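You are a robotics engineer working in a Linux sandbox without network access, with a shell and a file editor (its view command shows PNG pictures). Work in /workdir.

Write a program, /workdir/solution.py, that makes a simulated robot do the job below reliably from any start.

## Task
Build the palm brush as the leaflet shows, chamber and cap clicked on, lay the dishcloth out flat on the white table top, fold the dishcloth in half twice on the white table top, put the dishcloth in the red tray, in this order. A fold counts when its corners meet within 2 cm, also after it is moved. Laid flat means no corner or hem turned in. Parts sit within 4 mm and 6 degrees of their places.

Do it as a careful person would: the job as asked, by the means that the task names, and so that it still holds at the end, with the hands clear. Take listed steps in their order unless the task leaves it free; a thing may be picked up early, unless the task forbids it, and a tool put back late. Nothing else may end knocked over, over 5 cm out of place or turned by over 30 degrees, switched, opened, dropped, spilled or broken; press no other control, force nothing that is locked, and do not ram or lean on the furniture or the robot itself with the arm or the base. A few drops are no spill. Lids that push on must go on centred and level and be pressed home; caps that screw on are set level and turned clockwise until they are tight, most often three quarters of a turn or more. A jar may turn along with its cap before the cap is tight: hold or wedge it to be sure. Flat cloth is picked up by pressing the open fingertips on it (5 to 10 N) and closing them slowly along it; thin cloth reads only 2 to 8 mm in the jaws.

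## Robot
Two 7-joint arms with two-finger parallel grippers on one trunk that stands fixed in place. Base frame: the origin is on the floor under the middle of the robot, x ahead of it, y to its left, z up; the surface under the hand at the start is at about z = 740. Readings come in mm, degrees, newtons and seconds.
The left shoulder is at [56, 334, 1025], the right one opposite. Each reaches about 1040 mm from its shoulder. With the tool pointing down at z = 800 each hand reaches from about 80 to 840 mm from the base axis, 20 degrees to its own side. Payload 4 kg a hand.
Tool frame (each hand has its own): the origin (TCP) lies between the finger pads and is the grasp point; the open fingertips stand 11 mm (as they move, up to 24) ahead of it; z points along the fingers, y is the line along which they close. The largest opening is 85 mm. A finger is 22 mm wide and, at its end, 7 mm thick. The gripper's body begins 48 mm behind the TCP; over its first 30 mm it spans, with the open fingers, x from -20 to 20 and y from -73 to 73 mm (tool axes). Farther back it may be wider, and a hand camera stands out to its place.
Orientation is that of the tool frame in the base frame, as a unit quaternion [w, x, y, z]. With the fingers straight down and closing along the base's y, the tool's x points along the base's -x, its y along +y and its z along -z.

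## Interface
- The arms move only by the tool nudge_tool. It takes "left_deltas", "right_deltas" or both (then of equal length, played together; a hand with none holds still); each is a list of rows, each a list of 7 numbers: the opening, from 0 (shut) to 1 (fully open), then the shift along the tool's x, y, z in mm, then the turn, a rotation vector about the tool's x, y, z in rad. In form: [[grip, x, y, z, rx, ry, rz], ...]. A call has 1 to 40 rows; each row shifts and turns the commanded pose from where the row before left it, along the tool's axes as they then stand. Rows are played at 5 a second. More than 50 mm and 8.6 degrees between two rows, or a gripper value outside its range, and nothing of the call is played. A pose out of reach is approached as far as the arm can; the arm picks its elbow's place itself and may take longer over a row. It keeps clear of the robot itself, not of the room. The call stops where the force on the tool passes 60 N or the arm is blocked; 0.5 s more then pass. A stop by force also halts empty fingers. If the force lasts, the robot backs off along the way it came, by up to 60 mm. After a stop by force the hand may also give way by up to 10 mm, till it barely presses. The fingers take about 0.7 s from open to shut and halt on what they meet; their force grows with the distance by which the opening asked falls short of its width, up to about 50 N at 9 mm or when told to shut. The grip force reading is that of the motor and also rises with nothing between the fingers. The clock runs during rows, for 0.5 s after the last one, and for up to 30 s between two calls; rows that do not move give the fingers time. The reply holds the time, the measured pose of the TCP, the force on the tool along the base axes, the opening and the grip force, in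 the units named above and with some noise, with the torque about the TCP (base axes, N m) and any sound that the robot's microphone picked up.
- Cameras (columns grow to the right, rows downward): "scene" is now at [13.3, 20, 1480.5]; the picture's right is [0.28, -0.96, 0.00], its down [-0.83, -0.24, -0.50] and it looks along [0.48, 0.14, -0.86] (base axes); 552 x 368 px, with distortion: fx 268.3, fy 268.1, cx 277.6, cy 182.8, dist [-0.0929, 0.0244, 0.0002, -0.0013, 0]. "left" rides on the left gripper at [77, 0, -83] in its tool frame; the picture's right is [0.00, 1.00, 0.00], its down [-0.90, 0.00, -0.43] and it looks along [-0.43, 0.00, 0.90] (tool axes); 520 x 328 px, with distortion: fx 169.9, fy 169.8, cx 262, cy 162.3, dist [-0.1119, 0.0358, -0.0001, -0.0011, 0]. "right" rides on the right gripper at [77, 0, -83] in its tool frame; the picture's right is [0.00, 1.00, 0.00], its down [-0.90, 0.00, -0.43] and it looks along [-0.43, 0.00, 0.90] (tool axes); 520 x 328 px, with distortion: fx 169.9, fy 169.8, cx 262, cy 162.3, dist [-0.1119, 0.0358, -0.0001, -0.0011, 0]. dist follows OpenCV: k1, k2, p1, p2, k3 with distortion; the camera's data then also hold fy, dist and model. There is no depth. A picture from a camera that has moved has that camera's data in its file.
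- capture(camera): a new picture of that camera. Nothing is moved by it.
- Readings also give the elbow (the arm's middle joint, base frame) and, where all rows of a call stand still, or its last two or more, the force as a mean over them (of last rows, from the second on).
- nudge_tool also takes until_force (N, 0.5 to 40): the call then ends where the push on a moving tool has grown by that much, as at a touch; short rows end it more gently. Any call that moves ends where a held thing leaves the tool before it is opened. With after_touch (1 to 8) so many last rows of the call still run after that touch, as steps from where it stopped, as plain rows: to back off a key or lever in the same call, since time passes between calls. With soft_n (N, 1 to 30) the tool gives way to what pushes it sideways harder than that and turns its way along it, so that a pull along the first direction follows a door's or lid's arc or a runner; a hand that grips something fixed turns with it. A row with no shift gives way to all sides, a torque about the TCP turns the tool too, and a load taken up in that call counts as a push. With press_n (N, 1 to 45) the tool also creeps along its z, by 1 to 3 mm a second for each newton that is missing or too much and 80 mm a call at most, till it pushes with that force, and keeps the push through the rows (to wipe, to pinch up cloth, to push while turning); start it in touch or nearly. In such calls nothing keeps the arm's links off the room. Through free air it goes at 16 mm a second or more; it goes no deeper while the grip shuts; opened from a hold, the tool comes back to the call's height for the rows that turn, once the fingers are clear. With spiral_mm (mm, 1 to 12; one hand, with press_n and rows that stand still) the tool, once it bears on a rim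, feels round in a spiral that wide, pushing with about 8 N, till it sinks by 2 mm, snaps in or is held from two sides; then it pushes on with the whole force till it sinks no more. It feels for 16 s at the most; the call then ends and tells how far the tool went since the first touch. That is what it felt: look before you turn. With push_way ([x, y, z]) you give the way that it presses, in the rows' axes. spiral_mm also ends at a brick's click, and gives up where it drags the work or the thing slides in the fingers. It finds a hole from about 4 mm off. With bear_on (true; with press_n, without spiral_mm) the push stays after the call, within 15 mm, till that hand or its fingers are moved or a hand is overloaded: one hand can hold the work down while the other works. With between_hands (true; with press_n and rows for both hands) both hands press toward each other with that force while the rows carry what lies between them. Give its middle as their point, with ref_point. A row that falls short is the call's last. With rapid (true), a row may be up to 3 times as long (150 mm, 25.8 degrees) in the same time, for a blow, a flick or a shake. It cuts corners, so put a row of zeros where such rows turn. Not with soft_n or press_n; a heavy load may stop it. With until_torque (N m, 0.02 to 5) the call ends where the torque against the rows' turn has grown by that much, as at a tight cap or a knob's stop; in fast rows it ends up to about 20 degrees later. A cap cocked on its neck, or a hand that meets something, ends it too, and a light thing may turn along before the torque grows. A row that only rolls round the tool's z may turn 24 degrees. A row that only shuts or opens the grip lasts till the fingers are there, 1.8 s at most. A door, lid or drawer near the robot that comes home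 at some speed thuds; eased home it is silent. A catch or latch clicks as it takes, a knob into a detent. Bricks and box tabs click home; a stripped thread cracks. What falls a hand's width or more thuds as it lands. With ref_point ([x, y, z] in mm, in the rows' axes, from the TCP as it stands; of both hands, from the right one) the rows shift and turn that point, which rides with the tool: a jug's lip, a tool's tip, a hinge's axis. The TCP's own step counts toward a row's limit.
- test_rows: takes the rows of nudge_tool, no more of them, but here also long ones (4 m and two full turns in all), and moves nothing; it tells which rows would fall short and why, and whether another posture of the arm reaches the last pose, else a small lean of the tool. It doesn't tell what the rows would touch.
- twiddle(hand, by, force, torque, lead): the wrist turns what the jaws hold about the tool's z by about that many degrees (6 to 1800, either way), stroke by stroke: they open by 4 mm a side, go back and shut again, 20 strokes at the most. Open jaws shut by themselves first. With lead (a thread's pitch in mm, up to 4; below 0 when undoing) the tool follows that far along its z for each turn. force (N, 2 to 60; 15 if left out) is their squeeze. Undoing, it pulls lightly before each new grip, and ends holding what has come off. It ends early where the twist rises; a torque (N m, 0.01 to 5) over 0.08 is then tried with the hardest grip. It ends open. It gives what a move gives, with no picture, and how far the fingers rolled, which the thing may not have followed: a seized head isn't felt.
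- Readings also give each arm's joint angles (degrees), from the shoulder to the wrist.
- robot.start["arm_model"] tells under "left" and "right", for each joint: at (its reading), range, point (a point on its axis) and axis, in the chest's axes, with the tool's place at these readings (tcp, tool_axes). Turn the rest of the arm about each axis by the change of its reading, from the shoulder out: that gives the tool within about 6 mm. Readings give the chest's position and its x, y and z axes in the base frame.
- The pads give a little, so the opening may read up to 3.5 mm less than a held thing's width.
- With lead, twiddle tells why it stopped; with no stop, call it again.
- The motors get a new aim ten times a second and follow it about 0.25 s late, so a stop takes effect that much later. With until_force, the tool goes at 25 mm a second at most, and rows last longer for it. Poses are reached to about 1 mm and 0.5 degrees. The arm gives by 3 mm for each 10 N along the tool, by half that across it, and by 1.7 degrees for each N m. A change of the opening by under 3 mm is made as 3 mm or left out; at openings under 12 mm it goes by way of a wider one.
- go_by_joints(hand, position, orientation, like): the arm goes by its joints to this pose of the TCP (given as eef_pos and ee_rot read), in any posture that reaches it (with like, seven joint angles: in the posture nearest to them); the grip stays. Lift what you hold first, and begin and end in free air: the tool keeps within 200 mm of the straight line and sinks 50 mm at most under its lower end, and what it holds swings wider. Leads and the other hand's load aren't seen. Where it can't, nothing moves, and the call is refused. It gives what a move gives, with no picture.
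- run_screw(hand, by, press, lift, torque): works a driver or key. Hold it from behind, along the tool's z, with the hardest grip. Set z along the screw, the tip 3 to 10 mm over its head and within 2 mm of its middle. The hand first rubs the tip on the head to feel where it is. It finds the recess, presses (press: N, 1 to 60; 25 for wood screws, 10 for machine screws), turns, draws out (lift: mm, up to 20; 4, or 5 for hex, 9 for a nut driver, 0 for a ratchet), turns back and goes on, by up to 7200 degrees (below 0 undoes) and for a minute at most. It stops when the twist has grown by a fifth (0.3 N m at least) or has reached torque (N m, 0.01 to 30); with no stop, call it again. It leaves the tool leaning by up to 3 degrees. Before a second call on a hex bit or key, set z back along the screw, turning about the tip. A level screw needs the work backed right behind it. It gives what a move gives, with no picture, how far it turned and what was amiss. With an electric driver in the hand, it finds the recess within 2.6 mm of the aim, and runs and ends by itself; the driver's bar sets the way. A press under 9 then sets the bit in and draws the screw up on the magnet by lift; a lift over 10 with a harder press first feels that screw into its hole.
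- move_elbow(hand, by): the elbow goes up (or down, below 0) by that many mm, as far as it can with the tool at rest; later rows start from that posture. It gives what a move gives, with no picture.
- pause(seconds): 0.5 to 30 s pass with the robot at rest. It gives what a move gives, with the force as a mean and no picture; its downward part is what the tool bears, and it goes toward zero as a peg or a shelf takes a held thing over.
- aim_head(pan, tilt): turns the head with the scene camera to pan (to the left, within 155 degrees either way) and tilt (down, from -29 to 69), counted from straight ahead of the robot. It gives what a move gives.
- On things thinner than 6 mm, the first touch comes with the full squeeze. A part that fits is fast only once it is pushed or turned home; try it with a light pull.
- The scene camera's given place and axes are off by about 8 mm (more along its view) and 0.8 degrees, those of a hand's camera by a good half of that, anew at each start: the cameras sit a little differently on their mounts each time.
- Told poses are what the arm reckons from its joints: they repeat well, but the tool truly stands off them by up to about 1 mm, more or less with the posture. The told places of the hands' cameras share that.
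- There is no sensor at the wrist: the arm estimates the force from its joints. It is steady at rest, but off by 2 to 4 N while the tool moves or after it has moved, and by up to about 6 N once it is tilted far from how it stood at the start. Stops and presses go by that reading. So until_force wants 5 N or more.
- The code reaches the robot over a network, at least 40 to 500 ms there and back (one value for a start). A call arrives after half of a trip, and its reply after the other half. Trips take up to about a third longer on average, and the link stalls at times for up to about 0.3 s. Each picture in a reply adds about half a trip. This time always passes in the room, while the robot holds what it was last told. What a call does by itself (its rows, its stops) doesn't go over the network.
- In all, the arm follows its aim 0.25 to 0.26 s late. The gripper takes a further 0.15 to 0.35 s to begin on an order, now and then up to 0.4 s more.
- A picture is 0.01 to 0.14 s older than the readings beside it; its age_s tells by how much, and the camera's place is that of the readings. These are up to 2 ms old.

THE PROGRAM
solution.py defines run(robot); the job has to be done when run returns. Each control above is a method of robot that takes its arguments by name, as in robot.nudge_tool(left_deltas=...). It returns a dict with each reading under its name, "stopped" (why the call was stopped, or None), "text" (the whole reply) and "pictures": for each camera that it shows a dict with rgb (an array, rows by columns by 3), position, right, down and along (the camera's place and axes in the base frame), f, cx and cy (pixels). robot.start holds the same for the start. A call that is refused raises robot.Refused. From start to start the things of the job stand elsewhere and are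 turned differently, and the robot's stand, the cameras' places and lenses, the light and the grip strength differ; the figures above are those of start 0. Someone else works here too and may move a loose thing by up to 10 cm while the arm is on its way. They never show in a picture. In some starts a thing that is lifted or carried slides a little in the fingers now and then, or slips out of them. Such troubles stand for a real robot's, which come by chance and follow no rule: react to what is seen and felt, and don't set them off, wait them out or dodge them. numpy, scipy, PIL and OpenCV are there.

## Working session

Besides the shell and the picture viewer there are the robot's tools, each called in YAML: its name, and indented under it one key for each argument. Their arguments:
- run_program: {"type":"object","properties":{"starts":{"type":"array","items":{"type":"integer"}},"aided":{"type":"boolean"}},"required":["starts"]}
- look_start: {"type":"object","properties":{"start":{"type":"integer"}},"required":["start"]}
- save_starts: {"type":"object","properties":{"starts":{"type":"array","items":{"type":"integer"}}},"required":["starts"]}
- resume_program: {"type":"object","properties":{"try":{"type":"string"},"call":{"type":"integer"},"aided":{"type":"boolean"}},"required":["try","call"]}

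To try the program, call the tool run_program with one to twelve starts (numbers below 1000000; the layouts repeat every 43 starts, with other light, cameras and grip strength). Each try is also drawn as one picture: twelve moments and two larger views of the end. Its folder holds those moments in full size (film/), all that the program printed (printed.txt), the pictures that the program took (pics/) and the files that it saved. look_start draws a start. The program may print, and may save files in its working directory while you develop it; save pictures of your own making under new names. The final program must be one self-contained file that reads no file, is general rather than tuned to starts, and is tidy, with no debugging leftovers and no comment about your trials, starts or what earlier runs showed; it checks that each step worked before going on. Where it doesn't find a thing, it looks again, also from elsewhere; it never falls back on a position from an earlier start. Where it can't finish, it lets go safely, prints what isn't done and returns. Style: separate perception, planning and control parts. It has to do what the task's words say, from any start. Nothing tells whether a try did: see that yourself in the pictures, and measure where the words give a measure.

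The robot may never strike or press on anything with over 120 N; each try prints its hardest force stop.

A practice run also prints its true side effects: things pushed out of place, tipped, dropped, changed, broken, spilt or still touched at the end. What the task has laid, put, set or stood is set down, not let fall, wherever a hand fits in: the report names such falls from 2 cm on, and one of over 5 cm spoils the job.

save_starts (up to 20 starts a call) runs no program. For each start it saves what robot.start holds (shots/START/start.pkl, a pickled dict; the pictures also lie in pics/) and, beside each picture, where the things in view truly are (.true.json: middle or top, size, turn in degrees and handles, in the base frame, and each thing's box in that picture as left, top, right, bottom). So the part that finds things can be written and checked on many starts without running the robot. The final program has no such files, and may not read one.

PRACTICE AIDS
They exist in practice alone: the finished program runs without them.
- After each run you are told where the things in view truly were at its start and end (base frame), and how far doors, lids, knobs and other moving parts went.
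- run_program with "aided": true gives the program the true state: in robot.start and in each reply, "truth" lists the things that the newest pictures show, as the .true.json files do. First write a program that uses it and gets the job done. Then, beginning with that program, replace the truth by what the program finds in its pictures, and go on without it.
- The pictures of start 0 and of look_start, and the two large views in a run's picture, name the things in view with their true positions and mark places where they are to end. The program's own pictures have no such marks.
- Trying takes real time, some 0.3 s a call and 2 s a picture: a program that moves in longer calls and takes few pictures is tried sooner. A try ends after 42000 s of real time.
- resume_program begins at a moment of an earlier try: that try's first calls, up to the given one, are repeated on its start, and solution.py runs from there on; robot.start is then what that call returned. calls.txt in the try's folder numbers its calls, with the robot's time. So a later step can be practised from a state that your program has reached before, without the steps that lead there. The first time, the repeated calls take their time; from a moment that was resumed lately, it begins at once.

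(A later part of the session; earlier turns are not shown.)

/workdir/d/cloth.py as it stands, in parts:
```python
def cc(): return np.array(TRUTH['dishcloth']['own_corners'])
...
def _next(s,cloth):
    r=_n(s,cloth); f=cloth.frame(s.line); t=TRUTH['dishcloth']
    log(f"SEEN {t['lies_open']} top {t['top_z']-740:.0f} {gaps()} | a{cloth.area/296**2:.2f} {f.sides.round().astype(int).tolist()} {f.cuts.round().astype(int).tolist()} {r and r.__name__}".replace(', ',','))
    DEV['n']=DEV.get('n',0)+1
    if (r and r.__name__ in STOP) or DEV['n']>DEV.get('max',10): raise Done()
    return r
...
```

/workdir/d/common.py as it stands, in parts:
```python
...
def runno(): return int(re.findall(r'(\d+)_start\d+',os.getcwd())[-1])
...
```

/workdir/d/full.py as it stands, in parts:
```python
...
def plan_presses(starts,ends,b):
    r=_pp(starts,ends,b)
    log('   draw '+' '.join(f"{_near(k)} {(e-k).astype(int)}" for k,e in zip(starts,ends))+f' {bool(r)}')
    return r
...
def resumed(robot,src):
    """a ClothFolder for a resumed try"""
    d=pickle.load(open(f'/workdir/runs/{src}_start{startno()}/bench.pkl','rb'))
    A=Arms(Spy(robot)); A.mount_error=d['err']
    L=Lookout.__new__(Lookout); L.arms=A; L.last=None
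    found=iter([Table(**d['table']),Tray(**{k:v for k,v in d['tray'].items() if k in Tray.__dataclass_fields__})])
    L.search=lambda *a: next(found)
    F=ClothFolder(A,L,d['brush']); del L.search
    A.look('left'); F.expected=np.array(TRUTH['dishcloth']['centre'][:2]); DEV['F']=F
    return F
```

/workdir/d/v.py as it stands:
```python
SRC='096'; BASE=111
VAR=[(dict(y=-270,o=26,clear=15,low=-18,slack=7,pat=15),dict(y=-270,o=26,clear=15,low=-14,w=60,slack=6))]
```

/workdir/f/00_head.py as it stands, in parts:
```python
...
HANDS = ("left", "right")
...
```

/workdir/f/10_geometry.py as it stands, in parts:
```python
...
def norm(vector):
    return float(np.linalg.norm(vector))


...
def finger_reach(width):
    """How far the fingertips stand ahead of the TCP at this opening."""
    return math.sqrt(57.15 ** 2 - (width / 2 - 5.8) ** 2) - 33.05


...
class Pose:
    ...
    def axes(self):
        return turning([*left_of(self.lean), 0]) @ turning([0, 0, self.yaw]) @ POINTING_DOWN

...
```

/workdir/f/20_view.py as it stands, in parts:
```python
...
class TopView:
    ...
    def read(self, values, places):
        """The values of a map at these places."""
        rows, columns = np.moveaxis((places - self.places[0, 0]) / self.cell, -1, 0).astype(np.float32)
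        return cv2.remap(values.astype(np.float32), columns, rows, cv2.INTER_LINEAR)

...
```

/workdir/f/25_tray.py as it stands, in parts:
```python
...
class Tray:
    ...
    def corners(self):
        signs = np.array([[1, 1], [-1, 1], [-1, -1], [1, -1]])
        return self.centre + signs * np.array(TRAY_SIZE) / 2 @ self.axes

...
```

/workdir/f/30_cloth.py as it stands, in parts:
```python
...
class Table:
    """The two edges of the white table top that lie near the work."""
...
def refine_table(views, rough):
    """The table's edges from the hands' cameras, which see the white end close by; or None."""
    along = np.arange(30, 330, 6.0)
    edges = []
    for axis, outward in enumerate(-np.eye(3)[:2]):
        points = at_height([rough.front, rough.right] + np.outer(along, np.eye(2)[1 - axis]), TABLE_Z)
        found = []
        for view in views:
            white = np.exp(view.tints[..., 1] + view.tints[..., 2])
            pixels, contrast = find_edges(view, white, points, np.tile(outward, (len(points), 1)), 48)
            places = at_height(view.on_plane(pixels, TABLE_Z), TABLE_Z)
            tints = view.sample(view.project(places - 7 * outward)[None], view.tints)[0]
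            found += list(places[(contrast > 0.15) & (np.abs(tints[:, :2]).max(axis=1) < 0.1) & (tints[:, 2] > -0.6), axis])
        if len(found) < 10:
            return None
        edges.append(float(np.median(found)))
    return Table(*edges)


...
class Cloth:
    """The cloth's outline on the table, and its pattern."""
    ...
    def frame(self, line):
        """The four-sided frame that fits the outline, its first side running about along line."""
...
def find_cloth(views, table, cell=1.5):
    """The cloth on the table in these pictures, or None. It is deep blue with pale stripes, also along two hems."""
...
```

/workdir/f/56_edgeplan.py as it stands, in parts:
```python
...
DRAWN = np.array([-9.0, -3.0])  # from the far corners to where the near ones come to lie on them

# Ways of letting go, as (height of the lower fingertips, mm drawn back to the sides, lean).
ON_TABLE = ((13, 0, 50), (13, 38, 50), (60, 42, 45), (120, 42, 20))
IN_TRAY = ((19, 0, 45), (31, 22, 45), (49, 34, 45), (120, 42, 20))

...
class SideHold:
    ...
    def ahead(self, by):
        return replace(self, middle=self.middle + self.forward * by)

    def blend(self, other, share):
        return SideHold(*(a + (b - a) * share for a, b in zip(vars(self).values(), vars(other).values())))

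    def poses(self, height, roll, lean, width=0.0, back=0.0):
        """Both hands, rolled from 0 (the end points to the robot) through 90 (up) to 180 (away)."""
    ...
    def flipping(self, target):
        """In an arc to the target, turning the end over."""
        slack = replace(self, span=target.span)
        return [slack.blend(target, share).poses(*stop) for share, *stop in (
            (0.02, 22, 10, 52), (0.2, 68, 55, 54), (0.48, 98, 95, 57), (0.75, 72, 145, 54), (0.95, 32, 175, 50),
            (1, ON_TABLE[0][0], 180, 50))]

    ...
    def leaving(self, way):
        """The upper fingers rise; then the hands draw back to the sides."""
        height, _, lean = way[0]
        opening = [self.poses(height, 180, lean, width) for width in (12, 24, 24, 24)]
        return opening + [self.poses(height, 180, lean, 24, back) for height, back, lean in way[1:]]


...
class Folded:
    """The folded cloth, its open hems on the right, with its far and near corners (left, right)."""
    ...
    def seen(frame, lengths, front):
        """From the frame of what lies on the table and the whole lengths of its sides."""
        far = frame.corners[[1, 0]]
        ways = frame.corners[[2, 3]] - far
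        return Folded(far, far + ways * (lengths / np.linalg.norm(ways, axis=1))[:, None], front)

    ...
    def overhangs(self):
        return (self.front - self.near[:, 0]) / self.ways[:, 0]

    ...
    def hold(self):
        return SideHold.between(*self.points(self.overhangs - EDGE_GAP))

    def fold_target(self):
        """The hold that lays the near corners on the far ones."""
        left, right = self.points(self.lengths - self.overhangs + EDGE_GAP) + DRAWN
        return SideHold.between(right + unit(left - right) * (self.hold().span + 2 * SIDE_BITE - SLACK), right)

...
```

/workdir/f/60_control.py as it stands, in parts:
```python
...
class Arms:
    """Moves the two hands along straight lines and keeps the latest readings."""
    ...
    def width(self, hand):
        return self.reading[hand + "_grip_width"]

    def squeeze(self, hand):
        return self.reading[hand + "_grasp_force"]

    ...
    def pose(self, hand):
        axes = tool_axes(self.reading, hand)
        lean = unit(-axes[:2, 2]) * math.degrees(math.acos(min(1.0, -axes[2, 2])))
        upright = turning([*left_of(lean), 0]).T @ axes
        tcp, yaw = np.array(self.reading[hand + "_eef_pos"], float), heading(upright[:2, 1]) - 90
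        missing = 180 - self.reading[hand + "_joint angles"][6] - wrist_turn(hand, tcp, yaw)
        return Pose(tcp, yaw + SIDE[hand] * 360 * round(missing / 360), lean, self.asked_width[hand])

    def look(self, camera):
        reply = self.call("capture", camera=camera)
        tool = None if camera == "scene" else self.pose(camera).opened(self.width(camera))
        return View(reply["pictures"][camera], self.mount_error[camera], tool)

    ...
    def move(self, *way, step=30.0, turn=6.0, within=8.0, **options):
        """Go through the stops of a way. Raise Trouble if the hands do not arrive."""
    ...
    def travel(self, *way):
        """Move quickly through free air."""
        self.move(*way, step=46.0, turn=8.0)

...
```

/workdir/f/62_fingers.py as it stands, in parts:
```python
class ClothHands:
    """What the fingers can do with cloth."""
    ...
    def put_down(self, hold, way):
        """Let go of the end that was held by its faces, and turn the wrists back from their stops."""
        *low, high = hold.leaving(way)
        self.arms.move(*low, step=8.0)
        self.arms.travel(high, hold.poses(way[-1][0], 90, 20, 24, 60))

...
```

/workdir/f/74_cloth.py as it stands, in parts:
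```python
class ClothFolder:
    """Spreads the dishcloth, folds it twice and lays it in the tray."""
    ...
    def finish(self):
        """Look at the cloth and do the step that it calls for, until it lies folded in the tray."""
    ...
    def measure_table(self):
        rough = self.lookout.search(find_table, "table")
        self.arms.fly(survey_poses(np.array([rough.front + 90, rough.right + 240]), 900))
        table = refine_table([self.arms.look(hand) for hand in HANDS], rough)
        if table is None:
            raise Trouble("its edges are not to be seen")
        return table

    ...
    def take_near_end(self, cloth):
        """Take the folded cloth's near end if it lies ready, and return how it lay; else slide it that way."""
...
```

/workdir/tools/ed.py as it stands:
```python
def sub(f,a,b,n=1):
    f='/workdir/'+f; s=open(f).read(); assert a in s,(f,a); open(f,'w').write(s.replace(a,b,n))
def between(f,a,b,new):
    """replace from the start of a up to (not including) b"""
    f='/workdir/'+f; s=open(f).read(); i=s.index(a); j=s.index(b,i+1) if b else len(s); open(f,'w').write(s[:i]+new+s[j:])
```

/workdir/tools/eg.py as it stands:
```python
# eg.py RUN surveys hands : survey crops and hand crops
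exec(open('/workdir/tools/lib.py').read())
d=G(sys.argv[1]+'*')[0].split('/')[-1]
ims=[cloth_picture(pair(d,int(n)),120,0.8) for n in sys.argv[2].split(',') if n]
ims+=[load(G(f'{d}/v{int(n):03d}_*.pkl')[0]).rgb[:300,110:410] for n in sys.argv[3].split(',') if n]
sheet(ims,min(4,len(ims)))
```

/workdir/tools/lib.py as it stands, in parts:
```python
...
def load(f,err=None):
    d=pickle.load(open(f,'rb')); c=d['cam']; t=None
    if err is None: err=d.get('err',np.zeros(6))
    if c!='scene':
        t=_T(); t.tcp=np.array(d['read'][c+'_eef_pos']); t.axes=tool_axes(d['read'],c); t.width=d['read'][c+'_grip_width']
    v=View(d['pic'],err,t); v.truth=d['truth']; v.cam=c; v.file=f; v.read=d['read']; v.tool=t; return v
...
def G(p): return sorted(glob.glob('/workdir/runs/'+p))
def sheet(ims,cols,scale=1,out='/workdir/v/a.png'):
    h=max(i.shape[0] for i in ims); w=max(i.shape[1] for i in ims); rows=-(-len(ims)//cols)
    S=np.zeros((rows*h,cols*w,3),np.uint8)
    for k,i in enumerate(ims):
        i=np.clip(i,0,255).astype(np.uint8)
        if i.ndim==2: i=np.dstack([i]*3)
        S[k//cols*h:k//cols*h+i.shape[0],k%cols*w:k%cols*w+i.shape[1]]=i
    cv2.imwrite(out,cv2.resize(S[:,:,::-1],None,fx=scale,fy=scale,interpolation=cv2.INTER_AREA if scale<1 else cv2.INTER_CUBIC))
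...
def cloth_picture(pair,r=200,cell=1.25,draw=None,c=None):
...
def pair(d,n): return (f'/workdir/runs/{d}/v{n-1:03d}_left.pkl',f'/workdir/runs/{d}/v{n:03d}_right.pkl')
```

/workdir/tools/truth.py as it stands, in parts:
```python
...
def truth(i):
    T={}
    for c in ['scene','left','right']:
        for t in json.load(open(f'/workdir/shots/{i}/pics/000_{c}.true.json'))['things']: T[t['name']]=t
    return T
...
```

```bash
cd /workdir && python - <<'P'
exec(open('/workdir/tools/ed.py').read())
f='f/30_cloth.py'
sub(f,"along = np.arange(30, 330, 6.0)","along = np.arange(30, 330, 4.0)")
sub(f,"(len(points), 1)), 48)","(len(points), 1)), (26, 44)[axis])")
sub('f/74_cloth.py','[rough.front + 90, rough.right + 240]), 900','[rough.front + 70, rough.right + 140]), 900')
P
cat > d/stat.py <<'E'
def offs():
    c=cc(); o=np.argsort(c[:,2]); d=c[o]-c[o[0]]
    sp=np.linalg.norm(c[:,None]-c,axis=-1).max()
    return f"SPREAD {sp:.0f} "+' '.join(f"c{k}({e[0]:.0f},{e[1]:.0f},z{z-740:.0f})" for k,e,z in zip(o,d[:,:2],c[o,2]))
_gaps=gaps
def gaps():
    g=_gaps()
    return offs() if g.startswith('SPREAD') else g
_lk=Cloth.likeness
def _like(a,b): r=_lk(a,b); DEV['like']=r; return r
Cloth.likeness=_like
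def widths():
    A=DEV['arms']; return ' '.join(f"w{A.width(h)} f{A.squeeze(h):.0f}" for h in HANDS)+f" like {DEV.pop('like',0):.2f}"
_ch=ClothHands.carry
def _carry(s,*a): log('  held '+widths()); _ch(s,*a)
ClothHands.carry=_carry
_tf=ClothHands.take_by_faces
def _take(s,hold):
    c0=cc(); far=int(np.argmax(c0[:,0]))
    try: _tf(s,hold)
    finally:
        s.arms.look('right'); log(f"  faces {widths()} over {DEV['over']} pulled {(cc()[far]-c0[far])[:2].round()}")
ClothHands.take_by_faces=_take
_sl=Folded.slide
def _slide(s,lane):
    r=_sl(s,lane); DEV['over']=s.overhangs.round()
    if r: log(f"  slide {(r[1]-r[0]).round().astype(int).tolist()} over {DEV['over']}")
    return r
Folded.slide=_slide
_pu=Arms.push_until_snap
def _push(s,h):
    n=s.calls; k=s.snaps; _pu(s,h); log(f"  push calls {s.calls-n} snap {s.snaps-k}")
Arms.push_until_snap=_push
_mt=ClothFolder.measure_table
def _m(s):
    t=_mt(s); tb=TRUTH['white table top']['top']; log(f"  table err {t.front-tb[0]+400:.1f} {t.right-tb[1]+695:.1f}"); return t
ClothFolder.measure_table=_m
E
python - <<'P'
exec(open('/workdir/tools/ed.py').read())
sub('d/cloth.py',"f=cloth.frame(s.line)","f=cloth.frame(90)")
sub('d/cloth.py',"DEV.get('max',10)","DEV.get('max',16)")
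between('d/full.py',"    found=iter(","    A.look('left')","""    A.look('left'); tb=TRUTH['white table top']['top']
    L.search=lambda *a: Tray(**{k:v for k,v in d['tray'].items() if k in Tray.__dataclass_fields__})
    m=ClothFolder.measure_table; ClothFolder.measure_table=lambda s: Table(tb[0]-400.5,tb[1]-695)
    F=ClothFolder(A,L,d['brush']); del L.search; ClothFolder.measure_table=m
""")
sub('d/full.py',"    A.look('left'); F.expected","    F.expected")
sub('d/full.py',"    log('   draw '","    if DEV['F'].folds==0: log('   draw '")
P
cat > d/t4.py <<'E'
def run(robot):
    F=resumed(robot,SRC); F.folds=FOLDS
    try: F.finish()
    except Done: log('stopped')
    except Trouble as t: log(f'trouble {t}')
E
echo "SRC='096'; FOLDS=1" > d/v.py; ./mk cloth full stat v t4
```

```text
(no output)
```

resume_program:
  try: "096_start59"
  call: 184
  aided: true

```text
start 59: the program ran to its end; ended at 468 s after 41 calls; force stops 0; side effects: none; picture: runs/112_start59/film.png
truly, at the start (base frame, mm): drip dish middle [572.0, 68.0, 756.0], turned -90.0 degrees; drain grid middle [644.0, 156.0, 748.0], turned 85.0 degrees; bristle head middle [679.0, 0.0, 758.0], turned 30.0 degrees; soap chamber middle [669.0, 235.0, 759.0], turned 22.0 degrees; push cap middle [504.0, -42.0, 750.0], turned -47.0 degrees; dishcloth middle [583.0, -245.0, 760.0], its own corners [[555.0, -192.0, 741.0], [529.0, -290.0, 741.0], [643.0, -318.0, 741.0], [662.0, -128.0, 741.0]], 34% lying open; white table top top [610.0, 200.0, 740.0], turned 90.0 degrees; set tray top [364.0, 125.0, 744.0], turned -86.0 degrees; sandal soap middle [455.0, 365.0, 749.0], turned -81.0 degrees; rose soap middle [370.0, 365.0, 749.0], turned -95.0 degrees; sampler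 box right back ear middle [511.0, 464.0, 741.0], turned to 0.0 degrees (shut 90.0, open 0.0); red tray middle [364.0, 125.0, 754.0], turned -86.0 degrees; sampler box right side middle [422.0, 464.0, 741.0], turned to -0.0 degrees (shut 90.0, open 0.0); sampler box right lid wing middle [598.0, 475.0, 741.0], turned to 0.0 degrees (shut 90.0, open 0.0); sampler box right front ear middle [332.0, 464.0, 741.0], turned to -0.0 degrees (shut 90.0, open 0.0); sampler box back wall middle [511.0, 570.0, 741.0], turned to -0.0 degrees (shut 90.0, open 0.0)
truly, at the end (base frame, mm): drip dish middle [571.0, 69.0, 756.0], turned -90.0 degrees; bristle head middle [573.0, 68.0, 782.0], turned -51.0 degrees; soap chamber middle [573.0, 68.0, 812.0], turned 18.0 degrees; push cap middle [573.0, 68.0, 835.0], turned -33.0 degrees; dishcloth middle [413.0, -279.0, 744.0], its own corners [[491.0, -338.0, 744.0], [472.0, -354.0, 749.0], [474.0, -355.0, 741.0], [488.0, -342.0, 744.0]], 28% lying open; white table top top [610.0, 200.0, 740.0], turned 90.0 degrees; set tray top [364.0, 125.0, 744.0], turned -86.0 degrees; sweeper cover middle [580.0, -630.0, 757.0], turned -90.0 degrees; red tray middle [364.0, 125.0, 754.0], turned -86.0 degrees; dust pan middle [705.0, -630.0, 756.0], turned -90.0 degrees; dust pan middle [775.0, -630.0, 756.0], turned -90.0 degrees
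truly, parts that move: sampler box right back ear turns from 90 (shut) to 0 (open) degrees: 0 at the start, 0 to 0 on the way, 0 at the end; sampler box right side turns from 90 (shut) to 0 (open) degrees: -0 at the start, -0 to -0 on the way, -0 at the end; sampler box right lid wing turns from 90 (shut) to 0 (open) degrees: 0 at the start, 0 to 0 on the way, 0 at the end; sampler box right front ear turns from 90 (shut) to 0 (open) degrees: -0 at the start, -0 to -0 on the way, -0 at the end; sampler box back wall turns from 90 (shut) to 0 (open) degrees: -0 at the start, -0 to -0 on the way, -0 at the end
```

```bash
cd /workdir && tools/lg 112 . 40
```

```text
== 112_start59
381 c4 v3 SEEN 0.51 top 12 gaps [-6,-4,2] [0,0,-9] | a0.49 [141,301,143,298] [3,6,2,4] fold_again
381 c4 v3   slide [[1, -61], [0, -38]] over [-66. -74.]
396 c11 v5 SEEN 0.52 top 12 gaps [-4,-4,4] [1,0,-8] | a0.49 [144,302,143,299] [2,7,2,4] fold_again
396 c11 v5   slide [[-92, 0], [-97, 0]] over [-68. -74.]
415 c18 v7 SEEN 0.53 top 12 gaps [-5,-3,3] [1,-1,-9] | a0.47 [141,286,145,280] [2,6,1,1] fold_again
415 c18 v7   slide [[-9, 0], [-7, 0]] over [15. 17.]
432 c25 v9 SEEN 0.51 top 12 gaps [-4,-4,3] [3,-1,-11] | a0.45 [142,280,145,272] [3,6,0,1] fold_again
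450 c35 v12   faces w2.3 f26 w2.3 f48 like 0.95 over [20. 25.] pulled [-6.  2.]
465 c39 v12   ! ['left hand out of reach, approached as far as the arm can: row 4 (row 4: joint 7 at its end (1 is at the shoulder); short by 14.0 mm and 6.0 degrees)']
465 c39 v12 dishcloth: a move ended early (out of reach)
468 c41 v12   ! ['left hand out of reach, approached as far as the arm can: row 1 (row 1: joint 7 at its end (1 is at the shoulder); short by 9.0 mm and 0.0 degrees)']
468 c41 v12 trouble a move ended early (out of reach)
```

```bash
cd /workdir && python - <<'P'
exec(open('/workdir/tools/lib.py').read())
for n in (5,7,9,11,12):
    v=load(G(f'112*/v{n:03d}_*.pkl')[0]); t=v.tool; print(n,(np.array(v.truth['dishcloth']['own_corners'])-[0,0,740]).round().astype(int).tolist(),(t.tcp+t.axes[:,2]*finger_reach(t.width)).round())
for n in (5,7,9):
    c=find_cloth([load(f) for f in pair('112_start59',n)],Table(209.5,-495)); print(c.frame(90).corners.round().tolist())
S=Folded.seen(c.frame(90),np.array([302,299.]),209.5); print(S.hold(),S.fold_target())
ims=[cloth_picture(pair('112_start59',n),175,0.9,frame_draw) for n in (5,9)]
ims.append(cv2.resize(cv2.imread(G('112*/film/11*')[0])[:,:,::-1][150:300,270:420],None,fx=2.6,fy=2.6))
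sheet(ims,3)
P
```

```text
5 [[584, -321, 5], [292, -345, 1], [291, -345, 9], [580, -325, 9]] [ 431. -420.  873.]
7 [[493, -339, 5], [198, -342, 0], [197, -341, 9], [488, -342, 8]] [ 337. -408.  871.]
9 [[485, -342, 5], [191, -340, -4], [188, -339, 7], [481, -346, 8]] [ 346. -417.  872.]
11 [[485, -342, 5], [191, -340, -4], [188, -339, 7], [481, -346, 8]] [ 194. -337.  810.]
12 [[479, -340, 5], [191, -334, 17], [188, -334, 18], [474, -344, 8]] [ 193. -316.  744.]
[[581.0, -325.0], [578.0, -181.0], [277.0, -202.0], [283.0, -345.0]]
[[491.0, -342.0], [497.0, -201.0], [211.0, -197.0], [211.0, -343.0]]
[[483.0, -346.0], [491.0, -205.0], [211.0, -197.0], [211.0, -342.0]]
SideHold(middle=array([ 194.5 , -268.99]), line=89.99859653505148, span=106.71808401492783) SideHold(middle=array([ 469.84, -282.81]), line=84.54761255241925, span=94.71808401492783)
```

View /workdir/v/a.png

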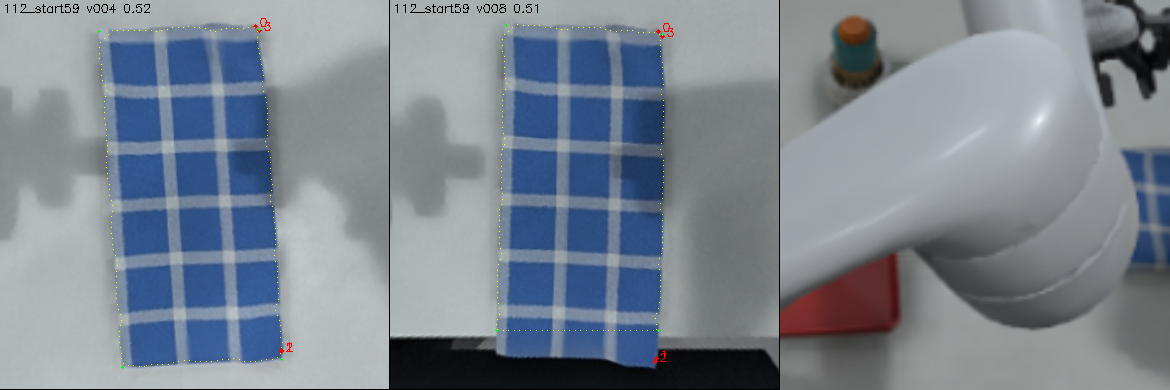

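```bash
cd /workdir && python - <<'P'
exec(open('/workdir/tools/ed.py').read())
f='f/56_edgeplan.py'
sub(f,'''ON_TABLE = ((13, 0, 50), (13, 38, 50), (60, 42, 45), (120, 42, 20))
IN_TRAY = ((19, 0, 45), (31, 22, 45), (49, 34, 45), (120, 42, 20))''','''ON_TABLE = ((13, 0, 50), (13, 38, 50), (70, 42, 45))
IN_TRAY = ((19, 0, 45), (31, 22, 45), (49, 34, 45), (80, 38, 45))''')
sub(f,'''        return [slack.blend(target, share).poses(*stop) for share, *stop in (
            (0.02, 22, 10, 52), (0.2, 68, 55, 54), (0.48, 98, 95, 57), (0.75, 72, 145, 54), (0.95, 32, 175, 50),
            (1, ON_TABLE[0][0], 180, 50))]''','''        return [slack.blend(target, share).poses(*stop) for share, *stop in FLIP]''')
sub(f,'''# Ways of letting go''','''# The second fold, as (share of the way, height, roll, lean).
FLIP = ((0.02, 22, 10, 52), (0.22, 78, 60, 54), (0.47, 130, 90, 57), (0.74, 86, 135, 54), (0.96, 30, 175, 50), (1, 13, 180, 50))
# Ways of letting go''')
sub('f/62_fingers.py','''        *low, high = hold.leaving(way)
        self.arms.move(*low, step=8.0)
        self.arms.travel(high, hold.poses(way[-1][0], 90, 20, 24, 60))''','''        *low, high = hold.leaving(way)
        self.arms.move(*low, step=8.0)
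        self.arms.travel(high, hold.poses(125, 90, 30, 24, 50))''')
P
cat > d/fl.py <<'E'
def snap(tag):
    A=DEV['arms']; A.look('right'); c=cc(); t=A.pose('right').tip
    DEV['tr']+=f" {tag}{(c[DEV['far']].mean(0)-DEV['c0'])[:2].round().astype(int).tolist()}".replace(', ',',')
def _fold_again(s,cloth):
    c=cc(); DEV['far']=np.argsort(-c[:,0])[:2]; DEV['c0']=c[DEV['far']].mean(0); DEV['tr']=''
    folded=s.take_near_end(cloth)
    if folded:
        target=folded.fold_target(); s.folds,s.expected=2,target.ahead(-60).middle
        for k,stop in enumerate(folded.hold().flipping(target)):
            s.arms.move(stop,step=15.0 if k<len(FLIP)-1 else 8.0,turn=8.0); snap(k)
        c=cc(); near=[k for k in range(4) if k not in DEV['far']]; log(f"  down {(c[near]-c[DEV['far']].mean(0)).round().astype(int).tolist()}")
        s.hands.put_down(target,ON_TABLE); snap('out'); log('  bottom'+DEV['tr'])
_fold_again.__name__='fold_again'; ClothFolder.fold_again=_fold_again
def run(robot):
    F=resumed(robot,SRC); F.folds=FOLDS; F.lengths=LENGTHS; globals().update(VAR[(runno()-BASE)%len(VAR)])
    try: F.finish()
    except Done: log('stopped')
    except Trouble as t: log(f'trouble {t}')
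E
cat > d/v.py <<'E'
SRC='096'; FOLDS=1; LENGTHS=np.array([302,299.]); BASE=113
VAR=[dict(DRAWN=np.array([-9.,4]))]
E
./mk cloth full stat v fl
```

```text
(no output)
```

resume_program:
  try: "112_start59"
  call: 206
  aided: true

```text
start 59: the program ran to its end; ended at 580 s after 69 calls; force stops 0; side effects: none; picture: runs/113_start59/film.png
truly, at the start (base frame, mm): drip dish middle [572.0, 68.0, 756.0], turned -90.0 degrees; drain grid middle [644.0, 156.0, 748.0], turned 85.0 degrees; bristle head middle [679.0, 0.0, 758.0], turned 30.0 degrees; soap chamber middle [669.0, 235.0, 759.0], turned 22.0 degrees; push cap middle [504.0, -42.0, 750.0], turned -47.0 degrees; dishcloth middle [583.0, -245.0, 760.0], its own corners [[555.0, -192.0, 741.0], [529.0, -290.0, 741.0], [643.0, -318.0, 741.0], [662.0, -128.0, 741.0]], 34% lying open; white table top top [610.0, 200.0, 740.0], turned 90.0 degrees; set tray top [364.0, 125.0, 744.0], turned -86.0 degrees; sandal soap middle [455.0, 365.0, 749.0], turned -81.0 degrees; rose soap middle [370.0, 365.0, 749.0], turned -95.0 degrees; sampler box right back ear middle [511.0, 464.0, 741.0], turned to 0.0 degrees (shut 90.0, open 0.0); red tray middle [364.0, 125.0, 754.0], turned -86.0 degrees; sampler box right side middle [422.0, 464.0, 741.0], turned to -0.0 degrees (shut 90.0, open 0.0); sampler box right lid wing middle [598.0, 475.0, 741.0], turned to 0.0 degrees (shut 90.0, open 0.0); sampler box right front ear middle [332.0, 464.0, 741.0], turned to -0.0 degrees (shut 90.0, open 0.0); sampler box back wall middle [511.0, 570.0, 741.0], turned to -0.0 degrees (shut 90.0, open 0.0)
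truly, at the end (base frame, mm): drip dish middle [571.0, 69.0, 756.0], turned -90.0 degrees; drain grid middle [571.0, 69.0, 756.0], turned 168.0 degrees; bristle head middle [573.0, 68.0, 782.0], turned -51.0 degrees; soap chamber middle [573.0, 68.0, 812.0], turned 18.0 degrees; push cap middle [573.0, 68.0, 835.0], turned -33.0 degrees; dishcloth middle [391.0, 142.0, 750.0], its own corners [[325.0, 66.0, 745.0], [357.0, 62.0, 745.0], [337.0, 68.0, 745.0], [316.0, 69.0, 745.0]], 26% lying open; white table top top [610.0, 200.0, 740.0], turned 90.0 degrees; set tray top [374.0, 120.0, 744.0], turned -86.0 degrees; rose soap middle [370.0, 365.0, 749.0], turned -95.0 degrees; sandal soap middle [455.0, 365.0, 749.0], turned -81.0 degrees; red tray middle [374.0, 120.0, 754.0], turned -86.0 degrees; sampler box right front ear middle [332.0, 464.0, 741.0], turned to -0.0 degrees (shut 90.0, open 0.0); sampler box right side middle [422.0, 464.0, 741.0], turned to -0.0 degrees (shut 90.0, open 0.0); sampler box right back ear middle [511.0, 464.0, 741.0], turned to 0.0 degrees (shut 90.0, open 0.0); sampler box front wall middle [333.0, 570.0, 741.0], turned to -0.0 degrees (shut 90.0, open 0.0); sampler box wall top middle [305.0, 570.0, 741.0], turned to -0.0 degrees (shut 90.0, open 0.0)
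truly, parts that move: sampler box right back ear turns from 90 (shut) to 0 (open) degrees: 0 at the start, 0 to 0 on the way, 0 at the end; sampler box right side turns from 90 (shut) to 0 (open) degrees: -0 at the start, -0 to -0 on the way, -0 at the end; sampler box right lid wing turns from 90 (shut) to 0 (open) degrees: 0 at the start, 0 to 0 on the way, 0 at the end; sampler box right front ear turns from 90 (shut) to 0 (open) degrees: -0 at the start, -0 to -0 on the way, -0 at the end; sampler box back wall turns from 90 (shut) to 0 (open) degrees: -0 at the start, -0 to -0 on the way, -0 at the end; sampler box inner wall turns from 90 (shut) to 0 (open) degrees: -0 at the start, -0 to -0 on the way, -0 at the end; sampler box front wall turns from 90 (shut) to 0 (open) degrees: -0 at the start, -0 to -0 on the way, -0 at the end; sampler box wall top turns from 90 (shut) to 0 (open) degrees: -0 at the start, -0 to -0 on the way, -0 at the end
```

```bash
cd /workdir && tools/lg 113 . 40
```

```text
== 113_start59
433 c4 v3 SEEN 0.51 top 12 gaps [-4,-4,3] [3,-1,-11] | a0.45 [141,280,145,272] [2,6,1,1] fold_again
451 c14 v6   faces w2.3 f27 w2.3 f49 like 0.95 over [20. 25.] pulled [-5.  1.]
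465 c26 v12   down [[-16, 0, 20], [-18, -1, 20]]
472 c29 v13   bottom 0[-5,2] 1[-2,2] 2[-2,2] 3[-2,2] 4[-1,3] 5[1,3] out[0,-4]
478 c32 v15 SEEN 0.26 top 23 SPREAD 17 c0(0,0,z4) c3(-3,-6,z4) c2(-11,-6,z5) c1(-15,-7,z8) | a0.25 [148,144,147,154] [7,6,3,4] put_in_tray
478 c32 v15   slide [[-158, 0], [-147, 0]] over [-136. -121.]
500 c39 v17 SEEN 0.27 top 15 SPREAD 19 c0(0,0,z4) c3(-3,-6,z4) c2(-11,-7,z5) c1(-17,-8,z8) | a0.21 [142,127,146,125] [7,4,0,2] put_in_tray
500 c39 v17   slide [[-7, 0], [1, 0]] over [16. 27.]
518 c46 v19 SEEN 0.27 top 16 SPREAD 20 c0(0,0,z4) c3(-3,-6,z4) c2(-12,-7,z5) c1(-18,-8,z7) | a0.21 [144,125,146,125] [7,6,0,2] put_in_tray
518 c46 v19   slide [[-6, 0], [1, 0]] over [17. 27.]
535 c53 v21 SEEN 0.27 top 14 SPREAD 19 c0(0,0,z4) c3(-2,-6,z4) c2(-11,-7,z5) c1(-17,-8,z7) | a0.20 [145,124,147,125] [7,4,0,3] put_in_tray
549 c61 v24   faces w3.2 f49 w3.7 f49 like 0.90 over [19. 27.] pulled [-2.  5.]
579 c69 v26 SEEN 0.26 top 25 SPREAD 42 c0(0,0,z5) c1(32,-4,z5) c2(12,2,z5) c3(-9,3,z5) | a0.24 [134,142,142,153] [5,1,3,7] None
```

```bash
cd /workdir && python tools/eg.py 113 15,21,26 23 && tail -n 14 runs/113_start59/calls.txt | cut -c1-160
```

```text
262 541.1 s capture
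263 543.3 s nudge_tool
264 545.3 s nudge_tool
265 547.9 s nudge_tool
266 548.9 s nudge_tool
267 549.3 s capture
268 554.1 s nudge_tool
269 559.6 s nudge_tool
270 566.0 s nudge_tool
271 569.2 s nudge_tool
272 572.6 s nudge_tool
273 578.6 s nudge_tool
274 578.9 s capture
275 579.4 s capture
```

View /workdir/v/a.png

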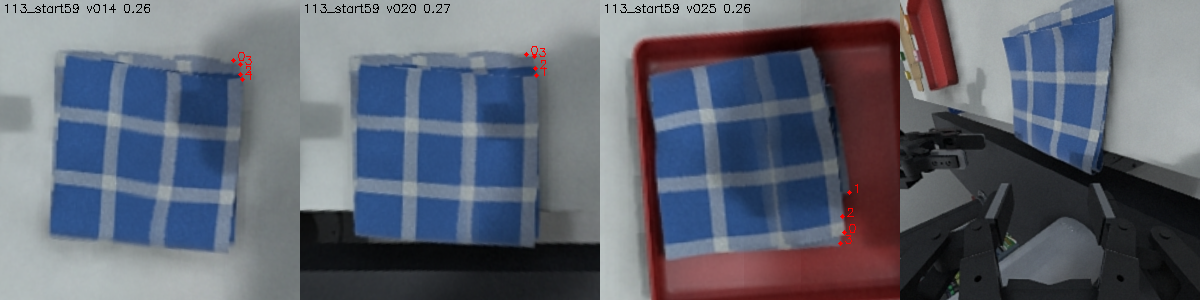

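```bash
cd /workdir && ls && wc -l f/*.py
```

```text
d
f
mk
pics
runs
shots
solution.py
src
start0
tools
v
   42 f/00_head.py
  122 f/10_geometry.py
  148 f/20_view.py
   67 f/25_tray.py
  109 f/27_parts.py
  169 f/30_cloth.py
   90 f/50_reach.py
   43 f/52_brushplan.py
  273 f/54_clothplan.py
  145 f/56_edgeplan.py
  186 f/60_control.py
   89 f/62_fingers.py
   82 f/70_job.py
  156 f/72_brush.py
  194 f/74_cloth.py
   16 f/80_run.py
 1931 total
```

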